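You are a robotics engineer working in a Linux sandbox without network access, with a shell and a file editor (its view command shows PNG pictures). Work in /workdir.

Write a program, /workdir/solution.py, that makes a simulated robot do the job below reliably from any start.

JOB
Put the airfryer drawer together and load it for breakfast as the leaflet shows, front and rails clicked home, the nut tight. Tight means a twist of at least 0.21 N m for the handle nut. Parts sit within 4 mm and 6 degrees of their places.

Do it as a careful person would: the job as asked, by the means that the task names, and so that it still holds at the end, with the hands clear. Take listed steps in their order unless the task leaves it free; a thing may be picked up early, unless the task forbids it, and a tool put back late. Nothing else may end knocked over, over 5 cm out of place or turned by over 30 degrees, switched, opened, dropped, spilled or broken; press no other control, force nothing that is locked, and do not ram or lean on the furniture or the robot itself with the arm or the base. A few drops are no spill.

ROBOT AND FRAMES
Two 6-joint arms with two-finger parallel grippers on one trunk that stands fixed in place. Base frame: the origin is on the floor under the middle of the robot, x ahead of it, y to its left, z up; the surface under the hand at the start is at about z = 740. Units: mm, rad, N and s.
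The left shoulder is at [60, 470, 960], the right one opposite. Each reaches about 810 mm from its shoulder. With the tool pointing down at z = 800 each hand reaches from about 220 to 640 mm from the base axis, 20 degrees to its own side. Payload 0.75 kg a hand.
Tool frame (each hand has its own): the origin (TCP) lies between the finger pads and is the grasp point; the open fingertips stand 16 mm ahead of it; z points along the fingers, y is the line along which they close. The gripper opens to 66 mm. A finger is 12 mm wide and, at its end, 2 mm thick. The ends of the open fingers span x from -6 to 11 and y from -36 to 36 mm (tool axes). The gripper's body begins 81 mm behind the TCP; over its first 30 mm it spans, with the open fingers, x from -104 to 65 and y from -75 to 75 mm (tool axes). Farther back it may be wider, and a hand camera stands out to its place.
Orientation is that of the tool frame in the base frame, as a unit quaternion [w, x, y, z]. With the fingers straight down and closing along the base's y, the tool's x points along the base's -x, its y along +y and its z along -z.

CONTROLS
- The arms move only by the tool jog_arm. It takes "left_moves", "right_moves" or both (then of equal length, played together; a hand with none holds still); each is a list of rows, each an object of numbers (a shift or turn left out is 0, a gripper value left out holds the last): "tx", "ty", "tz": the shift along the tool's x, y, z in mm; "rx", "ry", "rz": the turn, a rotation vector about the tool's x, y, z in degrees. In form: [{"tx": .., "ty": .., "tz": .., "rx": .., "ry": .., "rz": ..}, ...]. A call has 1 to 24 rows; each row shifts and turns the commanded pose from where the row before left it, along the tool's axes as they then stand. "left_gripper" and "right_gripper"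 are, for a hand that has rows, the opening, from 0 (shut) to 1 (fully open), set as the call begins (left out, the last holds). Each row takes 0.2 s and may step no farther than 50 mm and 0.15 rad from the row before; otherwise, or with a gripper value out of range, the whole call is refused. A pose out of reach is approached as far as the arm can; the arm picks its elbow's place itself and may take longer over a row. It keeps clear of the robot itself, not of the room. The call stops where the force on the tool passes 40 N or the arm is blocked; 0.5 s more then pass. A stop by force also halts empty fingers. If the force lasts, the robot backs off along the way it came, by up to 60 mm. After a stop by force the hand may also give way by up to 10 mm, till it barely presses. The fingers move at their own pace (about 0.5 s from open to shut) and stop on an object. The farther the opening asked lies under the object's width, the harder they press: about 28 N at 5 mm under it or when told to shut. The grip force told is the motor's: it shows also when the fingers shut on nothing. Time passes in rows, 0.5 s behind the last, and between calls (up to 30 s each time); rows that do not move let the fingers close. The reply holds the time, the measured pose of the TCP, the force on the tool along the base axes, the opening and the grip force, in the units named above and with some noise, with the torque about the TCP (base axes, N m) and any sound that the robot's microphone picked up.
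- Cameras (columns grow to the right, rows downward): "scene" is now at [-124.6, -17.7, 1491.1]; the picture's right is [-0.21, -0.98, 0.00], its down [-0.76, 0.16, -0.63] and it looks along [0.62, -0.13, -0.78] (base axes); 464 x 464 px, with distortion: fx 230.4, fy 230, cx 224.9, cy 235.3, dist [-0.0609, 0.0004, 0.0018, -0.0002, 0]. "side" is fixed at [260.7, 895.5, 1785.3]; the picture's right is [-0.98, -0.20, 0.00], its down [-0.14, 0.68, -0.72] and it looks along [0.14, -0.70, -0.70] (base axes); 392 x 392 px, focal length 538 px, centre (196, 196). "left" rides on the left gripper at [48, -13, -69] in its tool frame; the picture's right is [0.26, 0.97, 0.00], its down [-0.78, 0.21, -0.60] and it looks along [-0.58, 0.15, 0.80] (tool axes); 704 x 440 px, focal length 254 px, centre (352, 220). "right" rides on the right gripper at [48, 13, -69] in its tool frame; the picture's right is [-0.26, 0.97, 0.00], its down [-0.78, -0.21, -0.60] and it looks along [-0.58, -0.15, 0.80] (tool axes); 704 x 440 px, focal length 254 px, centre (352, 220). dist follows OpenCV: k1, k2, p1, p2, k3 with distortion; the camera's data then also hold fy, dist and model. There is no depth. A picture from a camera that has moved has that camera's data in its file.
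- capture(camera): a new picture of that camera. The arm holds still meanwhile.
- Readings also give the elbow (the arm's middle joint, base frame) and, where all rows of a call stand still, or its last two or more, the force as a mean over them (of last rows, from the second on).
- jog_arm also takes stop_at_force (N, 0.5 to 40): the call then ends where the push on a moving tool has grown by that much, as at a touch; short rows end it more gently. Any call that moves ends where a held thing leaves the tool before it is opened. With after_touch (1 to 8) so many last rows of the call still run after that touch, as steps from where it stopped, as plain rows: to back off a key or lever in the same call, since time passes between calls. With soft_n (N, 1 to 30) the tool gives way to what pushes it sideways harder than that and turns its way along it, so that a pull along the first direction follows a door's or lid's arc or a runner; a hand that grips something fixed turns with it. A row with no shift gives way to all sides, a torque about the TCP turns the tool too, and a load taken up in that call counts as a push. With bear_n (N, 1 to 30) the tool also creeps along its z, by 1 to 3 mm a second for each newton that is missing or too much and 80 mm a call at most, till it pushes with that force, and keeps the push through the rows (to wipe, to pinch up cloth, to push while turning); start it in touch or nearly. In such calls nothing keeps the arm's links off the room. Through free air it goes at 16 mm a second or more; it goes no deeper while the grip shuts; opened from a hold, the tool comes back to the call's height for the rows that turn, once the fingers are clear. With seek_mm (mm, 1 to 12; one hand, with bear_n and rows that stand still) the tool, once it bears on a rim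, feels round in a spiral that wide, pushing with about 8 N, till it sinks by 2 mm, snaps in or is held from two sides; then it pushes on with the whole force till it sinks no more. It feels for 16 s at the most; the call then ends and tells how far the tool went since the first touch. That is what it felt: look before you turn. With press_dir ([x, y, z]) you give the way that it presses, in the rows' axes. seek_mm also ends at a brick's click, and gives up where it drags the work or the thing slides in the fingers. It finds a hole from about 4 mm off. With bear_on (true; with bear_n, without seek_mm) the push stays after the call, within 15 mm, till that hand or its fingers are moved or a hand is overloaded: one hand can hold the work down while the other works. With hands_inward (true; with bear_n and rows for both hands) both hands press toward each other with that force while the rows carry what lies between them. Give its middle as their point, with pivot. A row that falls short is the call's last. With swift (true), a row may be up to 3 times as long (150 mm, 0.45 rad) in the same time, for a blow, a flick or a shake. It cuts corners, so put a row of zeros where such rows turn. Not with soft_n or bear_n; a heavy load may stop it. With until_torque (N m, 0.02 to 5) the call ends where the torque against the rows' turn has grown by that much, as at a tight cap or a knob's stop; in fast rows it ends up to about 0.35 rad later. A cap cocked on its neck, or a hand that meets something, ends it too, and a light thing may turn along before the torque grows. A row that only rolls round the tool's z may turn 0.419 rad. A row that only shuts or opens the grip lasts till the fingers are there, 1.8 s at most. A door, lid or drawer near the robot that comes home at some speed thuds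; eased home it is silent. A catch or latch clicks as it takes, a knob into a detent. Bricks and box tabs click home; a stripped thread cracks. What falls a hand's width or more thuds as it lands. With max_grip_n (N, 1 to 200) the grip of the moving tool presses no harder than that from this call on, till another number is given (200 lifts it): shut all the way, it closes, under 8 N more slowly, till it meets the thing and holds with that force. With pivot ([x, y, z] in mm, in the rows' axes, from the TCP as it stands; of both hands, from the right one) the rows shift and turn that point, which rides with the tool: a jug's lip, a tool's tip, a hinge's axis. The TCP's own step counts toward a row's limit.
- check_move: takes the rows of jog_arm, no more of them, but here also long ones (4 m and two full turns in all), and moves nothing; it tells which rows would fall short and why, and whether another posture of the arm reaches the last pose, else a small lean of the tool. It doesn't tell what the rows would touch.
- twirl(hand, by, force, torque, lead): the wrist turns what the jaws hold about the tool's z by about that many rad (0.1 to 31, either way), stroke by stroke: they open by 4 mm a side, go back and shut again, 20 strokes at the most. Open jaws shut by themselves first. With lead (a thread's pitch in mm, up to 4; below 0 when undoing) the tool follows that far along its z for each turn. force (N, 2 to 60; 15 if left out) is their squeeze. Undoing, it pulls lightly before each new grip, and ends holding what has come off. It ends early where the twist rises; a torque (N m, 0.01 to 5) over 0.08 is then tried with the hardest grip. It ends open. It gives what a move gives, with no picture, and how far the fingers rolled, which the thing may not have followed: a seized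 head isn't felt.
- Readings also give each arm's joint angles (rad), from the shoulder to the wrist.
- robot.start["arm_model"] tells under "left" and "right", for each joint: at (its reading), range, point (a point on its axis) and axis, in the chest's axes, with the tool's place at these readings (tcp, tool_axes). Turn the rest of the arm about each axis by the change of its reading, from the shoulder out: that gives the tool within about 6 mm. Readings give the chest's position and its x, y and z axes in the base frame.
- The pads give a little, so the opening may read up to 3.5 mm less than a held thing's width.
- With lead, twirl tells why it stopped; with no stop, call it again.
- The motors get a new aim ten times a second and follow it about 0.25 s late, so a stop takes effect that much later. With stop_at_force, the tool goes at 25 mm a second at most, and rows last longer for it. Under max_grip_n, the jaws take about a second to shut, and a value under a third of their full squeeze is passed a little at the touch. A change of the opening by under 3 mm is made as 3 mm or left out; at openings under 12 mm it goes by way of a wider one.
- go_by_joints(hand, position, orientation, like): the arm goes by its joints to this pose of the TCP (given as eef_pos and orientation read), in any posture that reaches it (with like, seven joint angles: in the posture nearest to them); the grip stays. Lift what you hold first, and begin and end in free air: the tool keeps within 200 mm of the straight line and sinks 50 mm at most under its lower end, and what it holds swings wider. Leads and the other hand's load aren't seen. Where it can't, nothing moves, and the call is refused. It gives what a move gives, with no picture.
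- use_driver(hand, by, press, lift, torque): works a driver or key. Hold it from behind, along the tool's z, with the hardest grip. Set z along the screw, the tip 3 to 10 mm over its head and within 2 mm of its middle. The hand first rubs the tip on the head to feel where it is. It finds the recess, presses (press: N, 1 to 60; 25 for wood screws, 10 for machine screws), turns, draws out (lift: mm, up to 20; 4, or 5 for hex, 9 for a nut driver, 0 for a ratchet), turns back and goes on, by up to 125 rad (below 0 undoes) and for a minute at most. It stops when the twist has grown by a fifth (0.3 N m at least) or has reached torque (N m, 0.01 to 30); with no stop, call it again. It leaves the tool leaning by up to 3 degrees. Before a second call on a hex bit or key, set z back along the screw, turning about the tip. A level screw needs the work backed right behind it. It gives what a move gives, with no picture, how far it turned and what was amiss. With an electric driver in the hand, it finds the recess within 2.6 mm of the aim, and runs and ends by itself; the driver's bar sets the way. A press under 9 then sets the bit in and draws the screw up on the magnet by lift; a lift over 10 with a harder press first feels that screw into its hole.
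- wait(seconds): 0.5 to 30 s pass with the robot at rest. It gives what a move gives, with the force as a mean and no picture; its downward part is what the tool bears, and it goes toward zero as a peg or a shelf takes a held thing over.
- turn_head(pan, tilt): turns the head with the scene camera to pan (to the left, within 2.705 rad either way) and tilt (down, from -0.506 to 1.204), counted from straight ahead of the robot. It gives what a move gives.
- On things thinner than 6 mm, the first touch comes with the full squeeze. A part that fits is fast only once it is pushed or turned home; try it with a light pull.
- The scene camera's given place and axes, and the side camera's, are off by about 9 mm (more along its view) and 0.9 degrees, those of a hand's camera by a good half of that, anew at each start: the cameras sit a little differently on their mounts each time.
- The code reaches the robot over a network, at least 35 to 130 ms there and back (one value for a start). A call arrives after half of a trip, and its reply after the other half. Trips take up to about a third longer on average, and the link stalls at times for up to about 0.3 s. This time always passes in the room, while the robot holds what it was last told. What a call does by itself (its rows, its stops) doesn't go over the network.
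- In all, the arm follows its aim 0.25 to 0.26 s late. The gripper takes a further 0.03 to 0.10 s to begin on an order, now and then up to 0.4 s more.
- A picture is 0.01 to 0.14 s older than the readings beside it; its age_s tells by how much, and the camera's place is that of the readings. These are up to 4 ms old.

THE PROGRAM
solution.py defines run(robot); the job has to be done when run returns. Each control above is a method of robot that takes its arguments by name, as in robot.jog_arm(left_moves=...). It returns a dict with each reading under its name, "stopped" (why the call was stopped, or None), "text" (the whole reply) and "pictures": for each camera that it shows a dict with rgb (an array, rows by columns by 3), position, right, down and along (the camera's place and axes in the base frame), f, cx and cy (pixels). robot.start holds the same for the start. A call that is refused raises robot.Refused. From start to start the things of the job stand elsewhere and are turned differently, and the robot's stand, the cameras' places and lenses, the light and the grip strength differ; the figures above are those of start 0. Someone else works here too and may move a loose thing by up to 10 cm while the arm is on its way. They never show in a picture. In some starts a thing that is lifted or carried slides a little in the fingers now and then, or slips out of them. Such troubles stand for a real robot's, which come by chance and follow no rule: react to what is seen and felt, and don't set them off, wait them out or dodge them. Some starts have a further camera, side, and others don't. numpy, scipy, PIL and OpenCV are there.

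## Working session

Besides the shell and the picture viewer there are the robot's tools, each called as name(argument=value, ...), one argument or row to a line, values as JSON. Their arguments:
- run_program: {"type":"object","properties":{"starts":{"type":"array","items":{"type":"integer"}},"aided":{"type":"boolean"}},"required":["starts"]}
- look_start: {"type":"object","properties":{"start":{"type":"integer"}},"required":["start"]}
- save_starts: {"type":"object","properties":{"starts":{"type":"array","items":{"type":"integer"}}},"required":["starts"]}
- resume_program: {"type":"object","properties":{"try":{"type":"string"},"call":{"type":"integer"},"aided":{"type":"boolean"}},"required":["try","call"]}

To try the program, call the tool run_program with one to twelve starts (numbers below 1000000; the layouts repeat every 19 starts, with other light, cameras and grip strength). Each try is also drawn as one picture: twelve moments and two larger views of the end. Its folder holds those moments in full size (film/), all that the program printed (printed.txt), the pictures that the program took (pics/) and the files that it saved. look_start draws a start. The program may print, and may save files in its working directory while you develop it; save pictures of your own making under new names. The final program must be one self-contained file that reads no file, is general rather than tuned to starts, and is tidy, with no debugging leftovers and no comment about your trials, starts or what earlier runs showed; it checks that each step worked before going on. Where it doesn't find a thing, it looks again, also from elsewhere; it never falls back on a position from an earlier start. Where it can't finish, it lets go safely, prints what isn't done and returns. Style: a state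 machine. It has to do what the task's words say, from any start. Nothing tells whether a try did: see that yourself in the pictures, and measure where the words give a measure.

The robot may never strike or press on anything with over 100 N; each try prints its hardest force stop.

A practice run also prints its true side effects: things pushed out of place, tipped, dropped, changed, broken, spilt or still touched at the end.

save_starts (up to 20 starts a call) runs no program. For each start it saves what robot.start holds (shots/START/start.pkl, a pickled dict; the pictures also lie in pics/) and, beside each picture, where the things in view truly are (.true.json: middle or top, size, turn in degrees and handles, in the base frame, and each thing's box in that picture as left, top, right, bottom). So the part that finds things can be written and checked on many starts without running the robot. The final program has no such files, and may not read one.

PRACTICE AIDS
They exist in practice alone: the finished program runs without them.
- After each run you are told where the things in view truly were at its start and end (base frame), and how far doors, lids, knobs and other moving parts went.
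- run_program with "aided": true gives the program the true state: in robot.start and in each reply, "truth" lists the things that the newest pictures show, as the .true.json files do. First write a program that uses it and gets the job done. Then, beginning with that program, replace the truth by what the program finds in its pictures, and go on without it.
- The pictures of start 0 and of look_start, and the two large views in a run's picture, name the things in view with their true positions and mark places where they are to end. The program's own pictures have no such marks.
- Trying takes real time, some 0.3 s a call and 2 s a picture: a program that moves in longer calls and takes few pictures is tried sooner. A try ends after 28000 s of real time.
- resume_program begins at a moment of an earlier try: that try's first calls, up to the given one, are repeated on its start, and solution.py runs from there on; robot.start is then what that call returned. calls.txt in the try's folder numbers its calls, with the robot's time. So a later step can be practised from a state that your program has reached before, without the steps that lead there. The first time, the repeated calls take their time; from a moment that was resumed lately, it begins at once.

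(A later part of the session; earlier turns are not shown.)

View /workdir/runs/076_start1025/film.png

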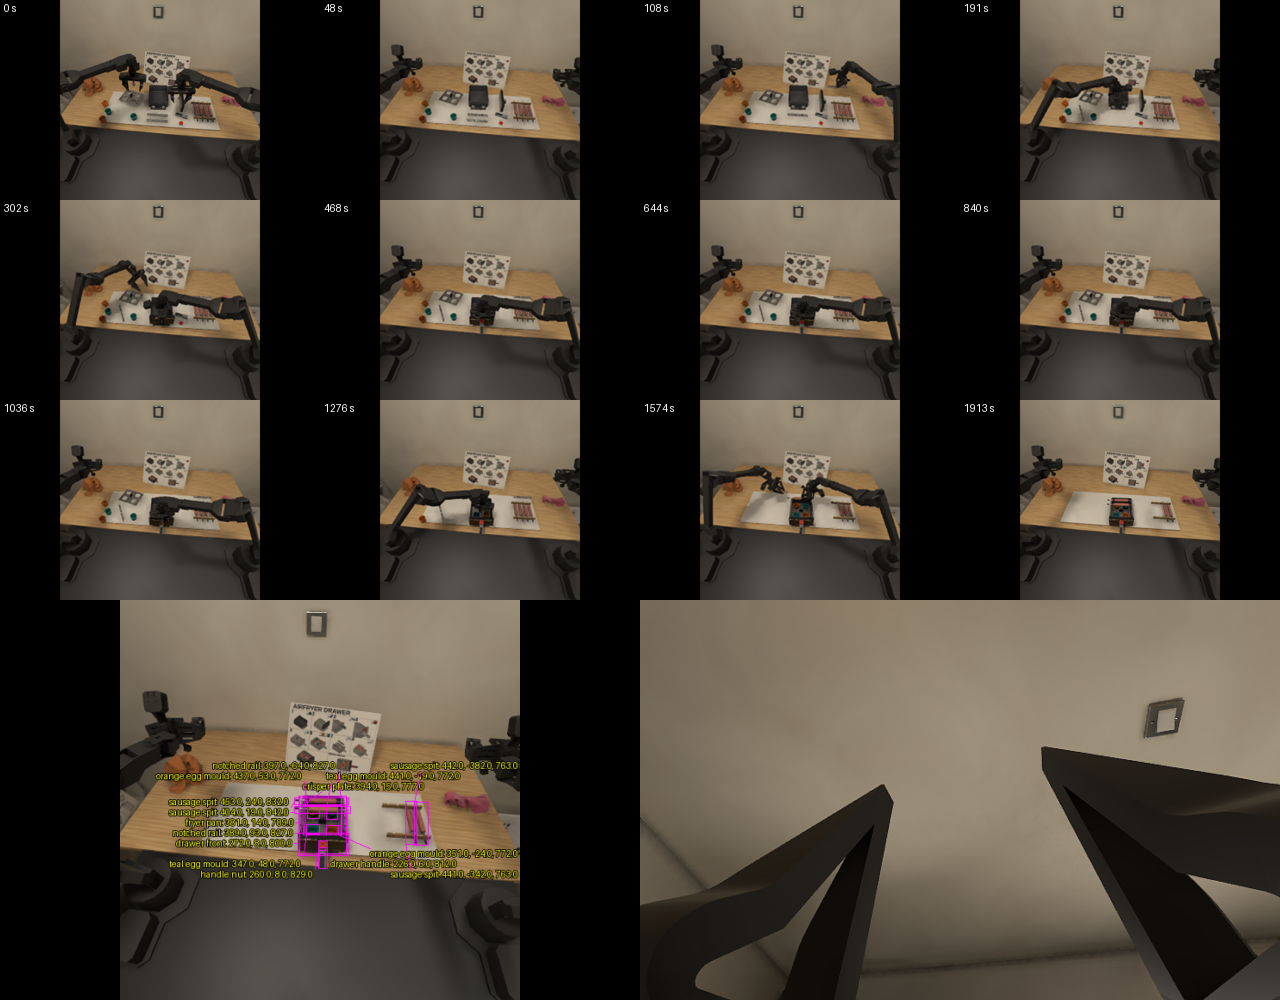

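```bash
cd /workdir/src; wc -l *; cat m_job.py
```

```text
   104 a_geom.py
   153 b_shape.py
   145 c_parts.py
   197 d_arm.py
   221 e_world.py
   222 f_sight.py
   126 g_world.py
   355 h_find.py
   159 i_move.py
    70 j_grasp.py
   418 k_plan.py
   420 l_hands.py
   512 m_job.py
  3102 total
# ---------------------------------------------------------------- the job

SURVEY = ((130, -10, 460), (330, -20, 340), (90, -90, 330), (90, 90, 360))
MOST_STEPS, MOST_TROUBLES, MOST_SEARCHES, MOST_MISSES, MOST_PECKS, MOST_DRAGS = 900, 50, 6, 2, 4, 8
MOST_STROKES, MOST_STRAIGHTENINGS, MOST_DEAD_ENDS = 180, 3, 7


class Job:
    """The job as a state machine: each state is a method that does one step, checks it, and names the next."""

    def __init__(self, robot):
        self.world = World(robot)
        left, right = (Worker(self.world, hand) for hand in self.world.hands.values())
        left.mate, right.mate = right, left
        self.workers = {left.hand: left, right.hand: right}
        self.state, self.plan, self.way, self.fixed, self.arranged = self.get_ready, None, None, [self.world.board], False
        self.active, self.nut_way, self.twists, self.reluctance = None, 0, [], FIRST_DRAG
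        self.steps = self.troubles = self.surveys = self.drags = self.pecks = self.strokes = self.straightenings = self.inspections = 0

    def step(self):
        """Whatever goes wrong in a step, the hands get clear and the job is taken up anew."""
        self.steps += 1
        try:
            self.state = self.state()
        except Exception as trouble:
            self.troubles += 1
            print(f'{self.state.__name__}: {trouble}')
            self.state = self.recover
        if self.state and (self.steps > MOST_STEPS or self.troubles > MOST_TROUBLES):
            self.state = self.finish

    @property
    def holder(self):
        return next((worker for worker in self.workers.values() if worker.hand.held), None)

    def nearest(self, place):
        """The hands that hold nothing, the one nearer to a place first."""
        free = [worker for worker in self.workers.values() if not worker.hand.held]
        return sorted(free, key=lambda worker: np.linalg.norm(worker.arm.shoulder - place))

    def loose_parts(self):
        return [part for part in self.world.parts if part.parent is None]

    # finding the parts

    def get_ready(self):
        """Takes the hands aside, and lets each camera learn its place from the fingers."""
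        world = self.world
        try_seats(world)
        for worker in self.workers.values():
            worker.park()
        for hand in world.hands.values():
            for width, fitter, subject in ((30., acquire, world), (OPEN, fit, world.known)):
                hand.arm.grip(width)
                fitter(subject, world.take(hand), {hand: finger_edges(hand.arm.width, hand.camera.local[:3, 3])})
        picture = world.take()
        find_board(world, picture)
        take_stock(world, picture, [world.pan, world.front, world.nut, *world.moulds, *world.spits])
        return self.survey

    def survey(self):
        """Each hand looks over its half of the board, from other places each time."""
        world = self.world
        scatter, self.surveys = min(90., 45. * self.surveys), self.surveys + 1
        for worker in self.nearest(CENTRE):
            worker.mate.park()
            for x, y, distance in SURVEY:
                B, (dx, dy) = world.board.T, world.rng.uniform(-scatter, scatter, 2)
                if worker.face(apply(B, (worker.arm.sign * x + dx, y + dy, 10)), distance, (90, 78, 66, 54), B[:3, 0]):
                    take_stock(world, world.take(worker.hand), self.loose_parts())
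        return self.find_ledge if world.pan.found else self.decide

    def find_ledge(self):
        """Looks down beside the ends of the pan until it is plain which of them has the ledge."""
        world = self.world
        for end in (150, -150, 200, -200):
            if world.pan.votes >= 2:
                break
            place = apply(world.pan.T, (end, 0, 10))
            worker = self.nearest(place)[0]
            worker.mate.park()
            if worker.face(place, 300):
                take_stock(world, world.take(worker.hand), [])
        return self.decide

    def search(self):
        """Looks for a part where it was last, with one hand and then the other, and else all over the board."""
        world, part = self.world, self.wanted()
        part.searches += 1
        workers = self.nearest(part.middle)
        if part.best is None or part.searches > len(workers):
            part.found = part.doubted = False
            return self.survey
        worker, place = workers[part.searches - 1], np.r_[part.middle[:2], BOARD_TOP + 20]
        worker.mate.park()
        if worker.face(place, 240 + part.shape.radius, (90, 78, 66, 54)):
            worker.look()
            take_white(world, worker.picture)
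            part.doubted = False
            share = worker.share(part)
            part.found = bool(find(world, worker.picture, part, place, 220, max(FAIR, share + .02))) or share > FAIR
            if not part.found and part.seat and np.linalg.norm((place - part.seat.T[:3, 3])[:2]) < 100:
                try_poses(world, worker.picture, part, [part.seat.T], doubt=lambda *_: spread(3., 2.), parent=part.seat.base, plain=.3)
        return self.decide

    def wanted(self):
        """A part that has to be looked for: one that isn't needed yet is sought less long."""
        for part in self.world.parts:
            if part.found and not part.doubted:
                part.searches = 0
            elif part.searches < (MOST_SEARCHES if part in (self.world.pan, self.next_part()) else 3):
                return part
        return None

    def next_part(self):
        return next((part for part in self.world.leaflet if not part.seated), None)

    # choosing the next step

    def decide(self):
        world, part, self.active = self.world, self.next_part(), None
        if self.wanted():
            return self.search
        if not world.pan.found:
            return self.finish
        if self.holder:
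            return self.think_again
        if not self.arranged:
            return self.arrange
        if world.nut.seated and not world.nut_tight and self.strokes < MOST_STROKES:
            return self.reach_nut
        if part is None:
            return self.inspect
        if not part.found:
            return self.finish
        self.plan = plan_fitting(world, part) or plan_making_room(world, part)
        if self.plan is None:
            if part.stuck >= MOST_DEAD_ENDS:
                return self.finish
            self.arranged, part.stuck = False, part.stuck + 1
            for other in self.loose_parts():
                other.doubted = other.found and np.linalg.norm(other.middle - part.middle) < 130
            raise Trouble(f'there is no way to put the {part.name} in')
        return self.fetch

    def think_again(self):
        """Plans anew for a part that is still held after some trouble; if it keeps missing or has slid, it is taken afresh."""
        world, part = self.world, self.holder.hand.held
        fitting = self.arranged and part is self.next_part() and part.misses < MOST_MISSES and not part.slid
        self.plan = plan_fitting(world, part) if fitting else None
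        self.plan = self.plan or plan_clearing(world, part, [world.pan.T] if self.arranged else self.way)
        if self.plan is None:
            raise Trouble(f'there is no place for the {part.name}')
        return self.deliver

    def arrange(self):
        """Clears the way of the pan, and drags it to where both hands can work in it. A part that it hems in is freed first."""
        world = self.world
        stuck = [part for part in self.loose_parts() if part.found and part.stuck == 1]
        hemmed = [part for part in stuck if hems_in(world.pan.T, part) and self.drags < MOST_DRAGS]
        self.way, blockers = plan_drag(world, self.fixed, self.reluctance, *hemmed[:1])
        self.reluctance = FIRST_DRAG
        blockers += [part for part in stuck if not hemmed and hems_in(self.way[-1], part)]
        if blockers:
            plans = (plan_clearing(world, part, self.way) for part in blockers if part.detours < 3)
            self.plan = next(filter(None, plans), None)
            if self.plan:
                return self.fetch
            blockers[0].stuck += 1
            if blockers[0].stuck > 1:
                self.fixed.append(blockers[0])
            return self.arrange
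        if len(self.way) > 1 and self.drags < MOST_DRAGS:
            return self.drag
        if hemmed:
            hemmed[0].stuck += 1
            return self.arrange
        self.arranged, self.fixed = True, [world.board]
        world.share_out()
        return self.decide

    def drag(self):
        pan = self.world.pan
        hand, grasp, poses = plan_pull(self.world, self.way)
        worker = self.active = self.workers[hand]
        worker.mate.park()
        self.drags += 1
        if worker.approach(pan, grasp, pan.T) and not self.wanted():
            worker.close_on(pan, grasp)
            worker.drag(poses)
            worker.put_down()
            pan.doubted = True
        return self.decide

    # taking a part to its place

    def fetch(self):
        plan, worker = self.plan, self.workers[self.plan.hand]
        worker.mate.park()
        if not worker.approach(plan.part, plan.grasp, plan.start):
            return self.decide
        self.active = worker
        part, seat = plan.part, plan.part.seat
        if plan.grasp in ROCKS + SHOVES:
            worker.poke(part, plan.grasp)
            return self.decide
        nearly_home = plan.final and not plan.second and (
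            self.world.binds(part) or (part.parent and apart(part.T, seat.T) < 12 and seat.height(part) < 4.5))
        worker.close_on(part, plan.grasp)
        if nearly_home and seat.push:
            worker.mate.watch(part, seat.base)
            worker.look_both()
            return self.push_home
        if nearly_home and not seat.feel:
            part.shifts, self.pecks = part.shifts + 1, 0
            return self.set_right
        worker.rise()
        return self.deliver

    def deliver(self):
        self.active = self.holder
        return self.hand_over if self.plan.second else self.fit_in if self.plan.final else self.set_down

    def hand_over(self):
        plan, giver = self.plan, self.holder
        taker = giver.mate
        taker.park()
        giver.carry(plan.meeting)
        self.active = taker
        taker.approach(plan.part, plan.second, plan.part.T)
        taker.close_on(plan.part, plan.second)
        giver.arm.grip(giver.hand.grasp.opening)
        giver.hand.held = giver.hand.grasp = plan.second = None
        plan.hand = taker.hand
        giver.withdraw(45.)
        giver.park()
        taker.check_hold()
        return self.deliver

    def set_down(self):
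        """The front is top-heavy toward its boss, so it is set down leaning a little the other way."""
        worker, part, board = self.holder, self.plan.part, self.world.board
        spot = self.plan.spot @ pose(R=ry(-2 * DEG * (part is self.world.front)))
        worker.carry(lifted(board.T @ spot, 25))
        if part.slid:
            worker.leave()
            return self.recover
        worker.line_up(lambda: lifted(board.T @ spot, 10), 3., 2)
        worker.lower(lifted(board.T @ spot, -1.5))
        worker.put_down()
        part.detours, part.misses, part.stuck = part.detours + 1, 0, 0
        worker.spot(part)
        return self.decide

    def fit_in(self):
        """Brings the held part over its seat, with the other hand's camera on it where its own doesn't show enough."""
        world, worker, part = self.world, self.holder, self.plan.part
        seat = part.seat
        part.misses += 1
        if worker.reaches_seat():
            worker.carry(seat.T @ seat.waiting)
        if not worker.reaches_seat():
            part.misses = MOST_MISSES
            raise Trouble(f'the seat is out of reach as the {part.name} is held')
        if part is world.front or vagueness(world, worker.picture, part, seat.base) > seat.play + .1:
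            worker.mate.watch(part, seat.base)
            worker.look_both()
        if world.pan.doubted:
            raise Trouble('the pan is not where it was')
        self.pecks = 0
        return self.insert

    def insert(self):
        """Lines the part up and lowers it into its seat. If it is held up, it tries again, and at last feels for the way in."""
        worker, part = self.holder, self.plan.part
        seat = part.seat
        self.pecks += 1
        for height in np.arange(seat.entry + 5, 20, -25) if seat.entry > 40 else (seat.entry + 5,):
            if worker.line_up(lambda: lifted(seat.T, height), seat.play) > 4 and seat.height(part) > seat.caught:
                raise Trouble(f'the {part.name} does not come into line with its seat')
        worker.sink()
        if seat.height(part) > seat.caught and seat.feel and self.pecks > 1:
            worker.seek(10. if seat.push else 6., seat.feel)
        if seat.has_caught(part):
            return self.push_home if seat.push else self.set_right if seat.base is self.world.pan else self.release
        if self.pecks >= MOST_PECKS:
            raise Trouble(f'the {part.name} does not find the way into its seat')
        worker.advance(lifted(worker.hand.T, seat.entry + 4 - seat.height(part)), 4.)
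        return self.insert

    def push_home(self):
        """Presses the part until it clicks. If it doesn't, it is let go to right itself, and taken anew for a harder push:
        a rail by its comb, as the fingers would slide on its sides. At last a light pull tells whether it is fast all the same."""
        world, worker, part = self.world, self.holder, self.plan.part
        bears, front = worker.hand.grasp.bears, part is world.front
        for harder in (6., 9., 11.) if bears else (3. * min(2, part.pushes) * front,):
            for _ in range(2 - bears):
                if not world.rig.clicked and worker.perched():
                    worker.edge_over()
            if not world.rig.clicked:
                worker.press(part.seat.push + harder)
        part.pushes += 1
        part.fast = world.rig.clicked or ((part.pushes > 2 if front else bears) and worker.holds_fast())
        if not (part.fast or front):
            if bears or worker.perched():
                raise Trouble(f'the {part.name} did not click home')
            part.seat.costs = part.seat.costs + [8 * (not grasp.bears) for grasp in GRASPS['rail']]
        return self.release

    def set_right(self):
        """Takes up the play that the plate and the spits have in their seats; the more tries, the more of it is granted.
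        A hand that holds the plate sees too little of the pan, so it goes by its readings."""
        worker, part = self.holder, self.plan.part
        seat = part.seat
        if np.hypot(*seat.offset(part)[:2, 3]) < 1.2 + .2 * self.pecks or self.pecks > MOST_PECKS:
            return self.release
        self.pecks += 1
        if part is self.world.plate:
            worker.come_to(worker.tool_for(lifted(seat.T, seat.height(part) + .5)), .7)
        else:
            worker.line_up(lambda: lifted(seat.T, 2.), 1., 2)
            worker.sink()
        return self.set_right

    def release(self):
        worker, part = self.holder, self.plan.part
        seat, rig, T = part.seat, self.world.rig, worker.let_go()
        part.fast, rig.clicked, rig.popped = part.fast or (rig.clicked and seat.push > 0), False, False
        local = seat.local if part.fast or part is self.world.front else inv(seat.base.T) @ T
        sigma = spread(.3, .3) if part.fast else spread(1.5, 2.)
        if seat.base is self.world.front:
            local[:2, 3], sigma[:2] = seat.local[:2, 3], .5
        part.put(local, sigma, seat.base)
        if part is self.world.front:
            worker.work_free()
        worker.withdraw()
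        if rig.popped and part.fast:
            part.fast = False
            part.loosen(spread(2.5, 2.5))
        return self.check

    def check(self):
        """Sees whether the part sits in its place, now that the hand is off it."""
        world, worker, part = self.world, self.workers[self.plan.hand], self.plan.part
        if part in world.moulds:
            world.plate.loosen(spread((1., 1., 0), (0, 0, .5)))
        worker.look_both()
        if worker.share(part) < .5:
            worker.spot(part)
        if part is world.plate:
            return self.gauge
        part.seated = self.sits(part)
        if not part.seated:
            raise Trouble(f'the {part.name} does not sit in its place')
        if part in world.moulds and all(mould.seated for mould in world.moulds):
            world.plate.shifts = 0
            return self.gauge
        return self.decide

    def gauge(self):
        """Tells from above whether the plate lies in the middle of the pan, and again once the moulds may have shifted it."""
        world, worker = self.world, self.nearest(self.world.pan.middle)[0]
        world.plate.seated = False
        worker.mate.park()
        worker.look_into_pan(3.)
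        world.plate.seated = self.sits(world.plate)
        return self.decide

    def sits(self, part):
        """The handle droops until its nut is tight, and the nut begins above its place. The plate counts with its moulds."""
        world = self.world
        if part.seat.push:
            return part.fast
        part.turn_like(part.seat.T)
        shift = part.middle - apply(part.seat.T, part.kind.middle)
        turn = np.linalg.norm(rotvec(part.seat.offset(part)[:3, :3])) / DEG
        if part in (world.handle, world.nut):
            return np.linalg.norm(shift) < 8 and turn < 12
        riders = [mould.middle - mould.seat.goal[:3, 3] for mould in world.moulds if mould.parent is part and mould.seated]
        limit = min(3.8, 2.2 + .4 * part.shifts + 1.6 * part.seated)
        return max(np.hypot(*each[:2]) for each in [shift] + riders) < limit and abs(shift[2]) < 4.5 and turn < 5

    # the nut

    def reach_nut(self):
        """Puts the fingers of the hand that is best placed about the nut."""
        grips = nut_grips(self.world.nut.seat.T)
        options = [(cost, worker, way) for hand, worker in self.workers.items() for way, cost in enumerate(strain(hand, grips))]
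        _, worker, way = min(options, key=lambda option: option[0])
        self.active, self.nut_way, self.twists = worker, way, []
        worker.mate.park()
        worker.arm.grip(NUT_OPENING)
        worker.travel(backed(worker.nut_grip(way), 45))
        worker.look()
        worker.come_to(backed(worker.nut_grip(way), 25), 1.)
        worker.advance(worker.nut_grip(way), 5.)
        return self.run_down

    def run_down(self):
        """Runs the nut down with light strokes; a firm one after every few tells whether it is down."""
        worker, way, nut = self.active, self.nut_way, self.world.nut
        worker.centre_on_nut(way)
        twists = [worker.stroke(way, firm) for firm in (False, False, False, False, True)]
        self.strokes += len(twists)
        down = nut.seat.height(nut) < -2.5 and (twists[-1] > .15 or np.median(twists) > .1)
        if down and self.handle_askew(3.8 * DEG):
            return self.slacken
        return self.pull_up if down or self.strokes > MOST_STROKES - 40 else self.run_down

    def handle_askew(self, limit):
        return abs(yaw_of(self.world.handle.local)) > limit and self.straightenings < MOST_STRAIGHTENINGS

    def slacken(self):
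        """Frees a handle that the nut has dragged askew."""
        self.straightenings += 1
        for _ in range(3):
            self.active.centre_on_nut(self.nut_way)
            self.active.stroke_back()
        self.active.withdraw()
        return self.straighten

    def straighten(self):
        handle = self.world.handle
        options = [(cost + grasp.cost, worker, grasp) for hand, worker in self.workers.items()
                   for cost, grasp in zip(takes(self.world, handle, hand)[0], GRASPS['handle']) if grasp in HANDLE_END]
        cost, worker, grasp = min(options, key=lambda option: option[0])
        if np.isfinite(cost):
            self.active = worker
            worker.mate.park()
            worker.approach(handle, grasp, handle.T)
            worker.draw_straight(grasp)
        return self.decide

    def pull_up(self):
        """Goes on with firm strokes until the nut has borne its twist in a row of them."""
        worker, world = self.active, self.world
        worker.centre_on_nut(self.nut_way)
        if self.handle_askew(4.3 * DEG):
            return self.slacken
        self.twists.append(worker.stroke(self.nut_way, True))
        self.strokes += 1
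        world.nut_tight = len(self.twists) >= 14 and np.median(self.twists[-7:]) > NUT_TIGHT
        if not world.nut_tight and self.strokes < MOST_STROKES:
            return self.pull_up
        worker.withdraw()
        self.arranged, self.reluctance = False, SECOND_DRAG - 2
        return self.decide

    # the end, and trouble

    def inspect(self):
        """Looks over the loaded drawer from above, and takes up again what doesn't sit in its place."""
        world, worker = self.world, self.nearest(self.world.pan.middle)[0]
        worker.mate.park()
        self.inspections += 1
        for spit in world.spits:
            spit.loosen(spread((1., 3., .5), .5))
        worker.look_into_pan(1.)
        for part in (world.plate, *world.moulds, *world.spits):
            if part in worker.seen and worker.seen[part].amount > 25:
                part.doubted = worker.share(part) < .4
                part.seated = self.sits(part) and not part.doubted
        return self.decide if self.next_part() and self.inspections < 4 else self.finish

    def recover(self):
        """Gets the hands clear of whatever they were at; a part that is still held stays so, unless it binds
        or has slid right over where it lay."""
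        for worker in self.workers.values():
            if worker is self.active or (self.active and worker.watching):
                worker.hand.shunned.append(worker.hand.T)
        self.active = None
        for worker in self.workers.values():
            hand, part = worker.hand, worker.hand.held
            if part is self.world.pan:
                worker.put_down()
                part.doubted = True
            elif part:
                worker.check_hold()
                if self.world.binds(part):
                    return self.release
                if part.slid and part.came_from is not None and np.hypot(*(part.T - self.world.board.T @ part.came_from)[:2, 3]) < 20:
                    worker.leave()
                    return self.recover
                worker.rise(or_leave=True)
            elif not self.world.clear(hand.bodies(), self.world.obstacles(but=[hand]), 25):
                worker.withdraw(50.)
        return self.decide

    def finish(self):
        """Sets down what is still held, takes the hands clear, and tells what isn't done."""
        world = self.world
        for worker in self.workers.values():
            if worker.hand.held:
                    self.plan = plan_clearing(world, worker.hand.held, [world.pan.T])
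                    if self.plan and not self.plan.second:
                        self.set_down()
                if worker.hand.held:
                    worker.feel_down()
                    worker.put_down()
                worker.park()
        left = [part.name for part in world.leaflet if not part.seated] + ['tightening the nut'] * (not world.nut_tight)
        left += ['straightening the handle'] * int(world.handle.seated and abs(yaw_of(world.handle.local)) > 6 * DEG)
        print('Not done: ' + ', '.join(left) if left else 'The drawer is put together and loaded.')
        return None


def run(robot):
    job = Job(robot)
    while job.state:
        job.step()
```

```bash
cd /workdir/src; cat h_find.py
```

```text
# ---------------------------------------------------------------- following and finding things in pictures

FAIR, SURE = .58, .73
HALF_TURN = pose(R=rz(np.pi))


def nudged(poses, d):
    """Many poses, each with its own nudge."""
    out = np.array(np.broadcast_to(poses, (len(d), 4, 4)))
    out[:, :3, :3] = Rotation.from_rotvec(d[:, 3:]).as_matrix() @ out[:, :3, :3]
    out[:, :3, 3] += d[:, :3]
    return out


def distinct(points, scores, apart, most):
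    """The indices of the best few that lie apart from each other; points has a row of numbers for each."""
    order, chosen = np.argsort(-scores), []
    while len(order) and len(chosen) < most:
        chosen.append(order[0])
        order = order[np.linalg.norm(points[order] - points[order[0]], axis=1) > apart]
    return np.array(chosen, int)


def best_fit(known, picture, edges, starts, doubt):
    """Fits from each of several starts, and keeps the fit with the most support."""
    before, results = (known.x, known.P), []
    for start in starts:
        known.x, known.P = before[0].copy(), before[1].copy()
        support = fit(known, picture, edges, start, doubt)
        results.append((sum(support[f] * edges[f].weight.sum() for f in edges), known.x, known.P, support))
    _, known.x, known.P, support = max(results, key=lambda result: result[0])
    return support


def acquire(world, picture, edges):
    """Fits edges that may be far off, all by the same motion: many such motions are tried first."""
    known, C = world.known, picture.camera.T
    G = next(iter(edges)).motion() - picture.camera.motion()
    S = G @ known.P @ G.T + np.diag(spread(.01, .001) ** 2)
    root = np.linalg.cholesky(S)
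    room = Edges.joined([e.moved(pose(-CENTRE) @ frame.T) for frame, e in edges.items()]).thinned(90)
    draws = world.rng.normal(size=(4000, 6)) * 1.2
    for blur, step in ((9, .45), (6, .3), (4, .2), (3, .12), (2, 0)):
        scores = picture.match(room, inv(C) @ nudged(pose(CENTRE), draws @ root.T), blur) - .004 * np.sum(draws ** 2, 1)
        best = draws[distinct(draws, scores, .8, 25 if step else 3)]
        draws = np.vstack([best, np.repeat(best, 60, 0) + world.rng.normal(size=(60 * len(best), 6)) * step])
    return best_fit(known, picture, edges, [known.x + known.P @ G.T @ np.linalg.solve(S, root @ d) for d in best], 2.5)


def regain(world, picture, root, sigma, enough=1.):
    """Seeks a part or a hand that may have shifted by sigma, with all that rides on it, unless it has enough support.
    Keeps the new fit if that is the better one, and tells the support."""
    def in_view():
        edges = {thing: world.in_view(picture, thing) for thing in world.things if thing is root or thing.rides_on(root)}
        return {thing: e for thing, e in edges.items() if e.weight.sum() > 6}

    def mean(support):
        return sum(support[thing] * e.weight.sum() for thing, e in edges.items()) / max(1, sum(e.weight.sum() for e in edges.values()))

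    known, edges = world.known, in_view()
    before, old = (known.x.copy(), known.P.copy()), mean({thing: support_of(picture, thing, e) for thing, e in edges.items()})
    if not edges or old > enough:
        return old
    root.loosen(sigma)
    acquire(world, picture, edges)
    edges = in_view()
    new = mean(fit(known, picture, edges, doubt=1.5)) if edges else 0.
    if new < old + .06:
        known.x, known.P = before
    return max(old, new)


def support_of(picture, frame, edges):
    return float(np.average(Trace(picture, frame, edges, 3).pull(np.zeros(len(edges)), .8)[1], weights=edges.weight))


def track(world, picture):
    """Fits all that a picture should show, and tells the support for each such thing. If they don't fit well,
    it tries what comes of doubting the camera's place."""
    known, results = world.known, []
    before = known.x.copy(), known.P.copy()
    for doubted in (False, True):
        if doubted:
            known.x, known.P = before
            picture.camera.parent.loosen(spread(7., 1.5))
        seen = register(world, picture)
        loose = [sighting for thing, sighting in seen.items() if not thing.carried]
        evidence, amount = sum(each.evidence for each in loose), sum(each.amount for each in loose)
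        results.append((evidence - doubted * (4 + .03 * amount), known.x, known.P, seen))
        if evidence >= .27 * amount or picture.camera.parent is None:
            break
    _, known.x, known.P, seen = max(results, key=lambda result: result[0])
    if picture.camera.parent and world.board in seen and seen[world.board].share > FAIR:
        world.allow_for_shove(picture.camera.parent)
    return seen


def register(world, picture):
    def in_view():
        edges = {thing: world.in_view(picture, thing) for thing in world.things}
        return {thing: e for thing, e in edges.items() if e.weight.sum() > 6}

    known, edges = world.known, in_view()
    loose = {thing: e for thing, e in edges.items() if not thing.carried}
    if not loose or min(Trace(picture, thing, e).doubt(known.P) for thing, e in loose.items()) < 3.5:
        return settle_on(known, picture, edges, None)
    before = known.x.copy(), known.P.copy()
    acquire(world, picture, loose)
    start, edges = known.x, in_view()
    known.x, known.P = before
    return settle_on(known, picture, edges, 2., start)


def settle_on(known, picture, edges, doubt, start=None):
    """Fits edges, leaving out the things that get no support."""
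    before, seen = (known.x.copy(), known.P.copy()), {}
    while edges:
        support = fit(known, picture, edges, start, doubt)
        seen.update({thing: Sighting(share, edges[thing].weight.sum()) for thing, share in support.items()})
        if min(support.values()) > .4:
            break
        known.x, known.P = before[0].copy(), before[1].copy()
        edges = {thing: e for thing, e in edges.items() if support[thing] > .4}
    return seen


class Sighting:
    """What share of a thing's edges a picture bore out, and how much edge there was to see."""

    def __init__(self, share, amount):
        self.share, self.amount, self.evidence = share, amount, (share - .45) * amount

    def take_in(self, other):
        """Moves the share toward what another picture bears out; a chance view counts as a little better than it is."""
        self.share += (other.share + .03 - self.share) * other.amount / (self.amount + other.amount)


def on_top(world, kind, rest, x, y, yaw):
    """The poses of a part that lies at these places: on the board, on the table, or across the board's edge."""
    n, B = len(x), world.board.T
    poses = nudged(rest, np.c_[np.zeros((n, 5)), yaw])
    poses[:, :3, 3] = Rotation.from_rotvec(np.outer(yaw, UP)).apply(rest[:3, 3]) + np.c_[x, y, np.full(n, BOARD_TOP)]
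    local = apply(inv(B), np.c_[x, y, np.full(n, BOARD_TOP)])[:, :2]
    axis = np.argmax(np.abs(local) - BOARD_HALF, 1)
    beyond = np.max(np.abs(local) - BOARD_HALF, 1)
    out = B[:3, axis].T * np.sign(local[np.arange(n), axis])[:, None]
    corners = apply(rest, kind.shape.all)
    foot = Rotation.from_rotvec(np.outer(-yaw, UP)).apply(out) @ corners[corners[:, 2] < 3].T
    step = BOARD_TOP - TABLE_TOP
    across = (beyond > 0) & (beyond + foot.min(1) < 0)
    tilt = np.where(across, np.arcsin(step / np.maximum(beyond + foot.max(1), 2 * step)), 0)
    hinge = np.c_[x, y, np.full(n, BOARD_TOP)] - out * beyond[:, None]
    turn = Rotation.from_rotvec(np.cross(UP, out) * tilt[:, None])
    poses[:, :3, :3], poses[:, :3, 3] = turn.as_matrix() @ poses[:, :3, :3], hinge + turn.apply(poses[:, :3, 3] - hinge)
    poses[:, 2, 3] -= step * ((beyond > 0) & ~across)
    if kind is KINDS['spit']:
        poses[:, 2, 3] += RACK_RISE * (np.abs(local - RACK_MIDDLE) < RACK_HALF).all(1)
    return poses


def at_rest(world, part):
    """The pose in which a part comes to stand that is let go upright."""
    x, y, _ = part.middle[:, None]
    return on_top(world, part.kind, part.kind.rests[0][0], x, y, np.array([yaw_of(part.T)]))[0]


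def resting_doubt(world, thing, T):
    """How unsure a part's pose is that was just seen or put there. Across the board's edge it may be tilted,
    but the pan only once its middle is there."""
    on_board = inv(world.board.T) @ T
    beyond = np.max(np.abs(apply(on_board, thing.shape.all)[:, :2]) - BOARD_HALF, 1)
    if thing is world.pan and np.all(np.abs(apply(on_board, thing.kind.middle)[:2]) < BOARD_HALF - 15):
        return spread((4, 4, .3), (.2, .2, 4))
    if beyond.min() < 8 and beyond.max() > -3:
        return spread((4, 4, 2), (*[min(8, 300 / thing.shape.radius)] * 2, 4))
    return spread((4, 4, .3), (.5, .5, 4))


def rate(picture, kind, poses, blur):
    """How well a part matches a picture in each of many poses."""
    seen_as = inv(picture.camera.T) @ poses
    eyes = -np.einsum('nji,nj->ni', seen_as[:, :3, :3], seen_as[:, :3, 3]) - kind.middle
    keys = np.round(np.c_[unit(eyes) * 3.5, 2 * np.log(np.linalg.norm(eyes, axis=1))]).astype(int)
    keys, group = np.unique(keys, axis=0, return_inverse=True)
    scores = np.zeros(len(poses))
    for k, key in enumerate(map(tuple, keys)):
        if key not in kind.shape.views:
            eye = kind.middle + unit(np.add(key[:3], .01)) * np.exp(key[3] / 2)
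            kind.shape.views[key] = edges_of(kind.shape, eye, 100.).thinned(56)
        members = np.flatnonzero(group.ravel() == k)
        scores[members] = picture.match(kind.shape.views[key], seen_as[members], blur)
    return scores


def coloured(picture, thing, poses):
    """Whether most spots of a part are in plain view, and have its colour, in each of many poses."""
    seen_as = inv(picture.camera.T) @ poses
    X = thing.kind.spots @ seen_as[:, :3, :3].transpose(0, 2, 1) + seen_as[:, None, :3, 3]
    uv = picture.project(X)
    free = picture.free(uv) & (X[..., 2] > 30)
    right = picture.shows(thing.colour, uv) & free
    return (free.mean(1) > .55) & (right.sum(1) >= .7 * free.sum(1))


def candidates(world, picture, thing, centre, radius):
    """The few poses within radius of centre, and on or about the board, in which a part matches a picture best."""
    kind, found = thing.kind, []
    scale = np.linalg.norm(picture.camera.T[:3, 3] - centre) / picture.focal[0]
    step = np.clip(kind.shape.radius / 8, 5, 12) * np.clip(scale, .7, 1.3)
    grid = np.mgrid[-radius:radius + 1:step, -radius:radius + 1:step].reshape(2, -1).T
    grid = grid[np.linalg.norm(grid, axis=1) <= radius] + centre[:2]
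    on_board = apply(inv(world.board.T), np.c_[grid, np.full(len(grid), BOARD_TOP)])[:, :2]
    grid = grid[np.all(np.abs(on_board) < BOARD_HALF + 180, 1) & (on_board[:, 1] < BOARD_HALF[1] + 90)]
    for rest, period in kind.rests:
        turn = 1.2 * step / kind.shape.radius
        inside = np.c_[grid, np.full(len(grid), BOARD_TOP + apply(rest, kind.spots.mean(0))[2])]
        X = apply(inv(picture.camera.T), inside)
        near = grid[picture.free(picture.project(X)) & (X[:, 2] > 30) & picture.shows(thing.colour, picture.project(X), 3)]
        yaws = np.arange(0, max(period, 1e-3), turn)
        draws = np.c_[np.repeat(near, len(yaws), 0), np.tile(yaws, len(near))]
        for shrink, most in ((.5, 30), (.3, 12), (.15, 6), (0, 3)):
            if not len(draws):
                break
            poses = on_top(world, kind, rest, *draws.T)
            right = coloured(picture, thing, poses)
            draws, poses = draws[right], poses[right]
            if not len(draws):
                break
            scores = rate(picture, kind, poses, max(1.3, 1.3 * shrink * step / scale))
            cycle = draws[:, 2] * 2 * np.pi / max(period, 1e-3) * (period > 0)
            best = distinct(np.c_[draws[:, :2], 30 * np.cos(cycle), 30 * np.sin(cycle)], scores, 1.5 * step, most)
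            if not shrink:
                found += [(scores[k], poses[k]) for k in best]
            noise = world.rng.normal(size=(40 * len(best), 3)) * shrink * [step, step, turn * (period > 0)]
            draws = np.vstack([draws[best], np.repeat(draws[best], 40, 0) + noise])
    found.sort(key=lambda each: -each[0])
    return [T for score, T in found[:4] if score > max(.36, found[0][0] - .2)]


def try_poses(world, picture, thing, poses, least=FAIR, doubt=resting_doubt, parent=None, plain=.55):
    """Fits a part from each of some poses, and keeps the best fit, if that is a good one."""
    known, others = world.known, [other for other in world.things if other not in (thing, world.board) and not other.rides_on(thing)]
    before, results = (known.x.copy(), known.P.copy(), thing.nominal, thing.parent, thing.found), []
    for T in poses:
        thing.put(T if parent is None else inv(parent.T) @ T, doubt(world, thing, T), parent)
        edges = world.in_view(picture, thing)
        whole = edges_of(thing.shape, apply(inv(T), picture.camera.T[:3, 3]), picture.focal[0]).weight.sum()
        if edges.weight.sum() > max(5, plain * whole):
            sighting = Sighting(fit(known, picture, {thing: edges}, doubt=2.5)[thing], edges.weight.sum())
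            rivals = [other for other in others if parent is None and gap(thing.shape, thing.T, other.shape, other.T, 0) < -3]
            if sighting.share > least and all(other.best.share < min(SURE, sighting.share) for other in rivals):
                results.append((sighting, rivals, (known.x.copy(), known.P.copy(), thing.nominal, parent, True)))
        known.x, known.P = before[0].copy(), before[1].copy()
    sighting, rivals, state = max(results, key=lambda result: result[0].evidence, default=(None, [], before))
    known.x, known.P, thing.nominal, thing.parent, thing.found = state
    thing.best = sighting or thing.best
    for other in rivals:
        other.found = False
    return sighting


def find(world, picture, thing, centre, radius, least=FAIR):
    """Searches a picture for a part that lies within radius of centre, and has at least so much support."""
    picture.blind = blind_spots(world, picture, thing)
    poses = candidates(world, picture, thing, centre, radius)
    picture.blind = None
    if thing.votes:
        poses = [T if abs(wrap(yaw_of(T) - yaw_of(thing.T))) < np.pi / 2 else T @ HALF_TURN for T in poses]
    if thing.found and np.linalg.norm(thing.middle[:2] - centre[:2]) < radius:
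        poses = [thing.T] + [T for T in poses if not thing.kind.alike(T, thing.T)]
    return try_poses(world, picture, thing, poses, least)


def blind_spots(world, picture, but):
    """The pixels that are taken by the hands and by known parts."""
    C, mask = picture.camera.T, np.zeros(picture.size[::-1], np.uint8)
    bodies = [(thing.shape, thing.T) for thing in world.parts
              if thing.found and thing is not but and (thing.parent or thing.best.share >= SURE or thing.kind is getattr(but, 'kind', None))]
    for hand in world.hands.values():
        bodies += hand.bodies()[:2 if picture.camera is hand.camera else 4]
    for shape, T in bodies:
        for corners in shape.corners:
            X = apply(inv(C) @ T, corners)
            if X[:, 2].max() > 20:
                X[:, 2] = np.maximum(X[:, 2], 3)
                cv2.fillConvexPoly(mask, cv2.convexHull(np.clip(picture.project(X), -9e3, 9e3).astype(np.int32)), 1)
    return mask > 0


def take_white(world, picture):
    """Tells a picture the colour of the board in it."""
    grid = np.mgrid[-440:441:20, -155:156:20, 0:1].reshape(3, -1).T
    X = apply(inv(picture.camera.T) @ world.board.T, grid)
    picture.blind = blind_spots(world, picture, None)
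    uv = picture.project(X)
    colours = picture.colour_at(uv[picture.free(uv) & (X[:, 2] > 30)])
    picture.blind = None
    if len(colours) > 15:
        picture.camera.white = np.median(colours[colours.min(1) >= np.median(colours.min(1))], 0)


def weigh_ends(world, picture, part):
    """Lets a picture vote on which end of a part has the badge, and turns the part round if the votes are for that."""
    badge, C = part.kind.badge, picture.camera.T
    if badge is None or not part.found or (part is world.pan and world.front.parent is part):
        return
    picture.blind = blind_spots(world, picture, part)
    for vote, T in ((1, part.T), (-1, part.T @ HALF_TURN)):
        X = apply(inv(C) @ T, badge)
        uv = picture.project(X)
        plain = picture.free(uv) & (X[:, 2] > 30)
        if part is world.pan:
            plain &= ~part.shape.hides(apply(HALF_TURN @ inv(T), C[:3, 3]), apply(HALF_TURN, badge), 4.)
        dark = picture.shows('charcoal' if part is world.pan else 'black', uv[plain], int(part is not world.pan))
        part.votes = min(4., part.votes + vote * (2 * dark.sum() - len(dark)) / len(badge))
    picture.blind = None
    if part.votes < 0:
        part.nominal, part.votes = part.nominal @ HALF_TURN, -part.votes


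def find_board(world, picture):
    """The board lies across the robot's view, with its rack on the right."""
    known, board = world.known, world.board
    x, y, yaw = (a.ravel() for a in np.mgrid[340:640:10, -340:300:14, -112:-67:2.5])
    poses = nudged(pose((0, 0, BOARD_TOP)), np.c_[x, y, np.zeros((len(x), 3)), yaw * DEG])
    edges = edges_of(board.shape, np.array([0, -600., 700.]), 100.).thinned(80)
    scores = picture.match(edges, inv(picture.camera.T) @ poses, 3.)
    before, results = (known.x.copy(), known.P.copy()), []
    for k in distinct(np.c_[x, y, 7 * yaw], scores, 30, 6):
        board.put(poses[k], spread((30, 30, .1), (.03, .03, 3)))
        share = fit(known, picture, {board: world.in_view(picture, board)}, doubt=4.)[board]
        results.append((share, known.x, known.P, poses[k]))
        known.x, known.P = before[0].copy(), before[1].copy()
    share, known.x, known.P, board.nominal = max(results, key=lambda result: result[0])
    return share


def take_stock(world, picture, parts):
    """Checks loose parts against a picture, and searches it for those that are missing or poorly borne out.
    A part that is found at a new place is doubted until a second picture shows it there."""
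    seen = track(world, picture)
    take_white(world, picture)
    middle = world.board.T[:3, 3] if picture.camera.parent is None else np.r_[picture.camera.T[:2, 3], BOARD_TOP]
    for part in parts:
        place = part.middle if part.found else np.inf
        if part in seen:
            part.best.take_in(seen[part])
            part.doubted &= seen[part].share < FAIR
            if seen[part].amount > .8 * part.best.amount and not find(world, picture, part, place, 25) and seen[part].share < .5:
                part.found = False
        if not part.found or part.best.share < SURE:
            find(world, picture, part, middle, 560, part.best.share + .06 if part.found else FAIR)
        part.doubted |= part.found and np.linalg.norm(part.middle - place) > 30
    for part in world.parts if picture.camera.parent else [world.pan]:
        weigh_ends(world, picture, part)
```

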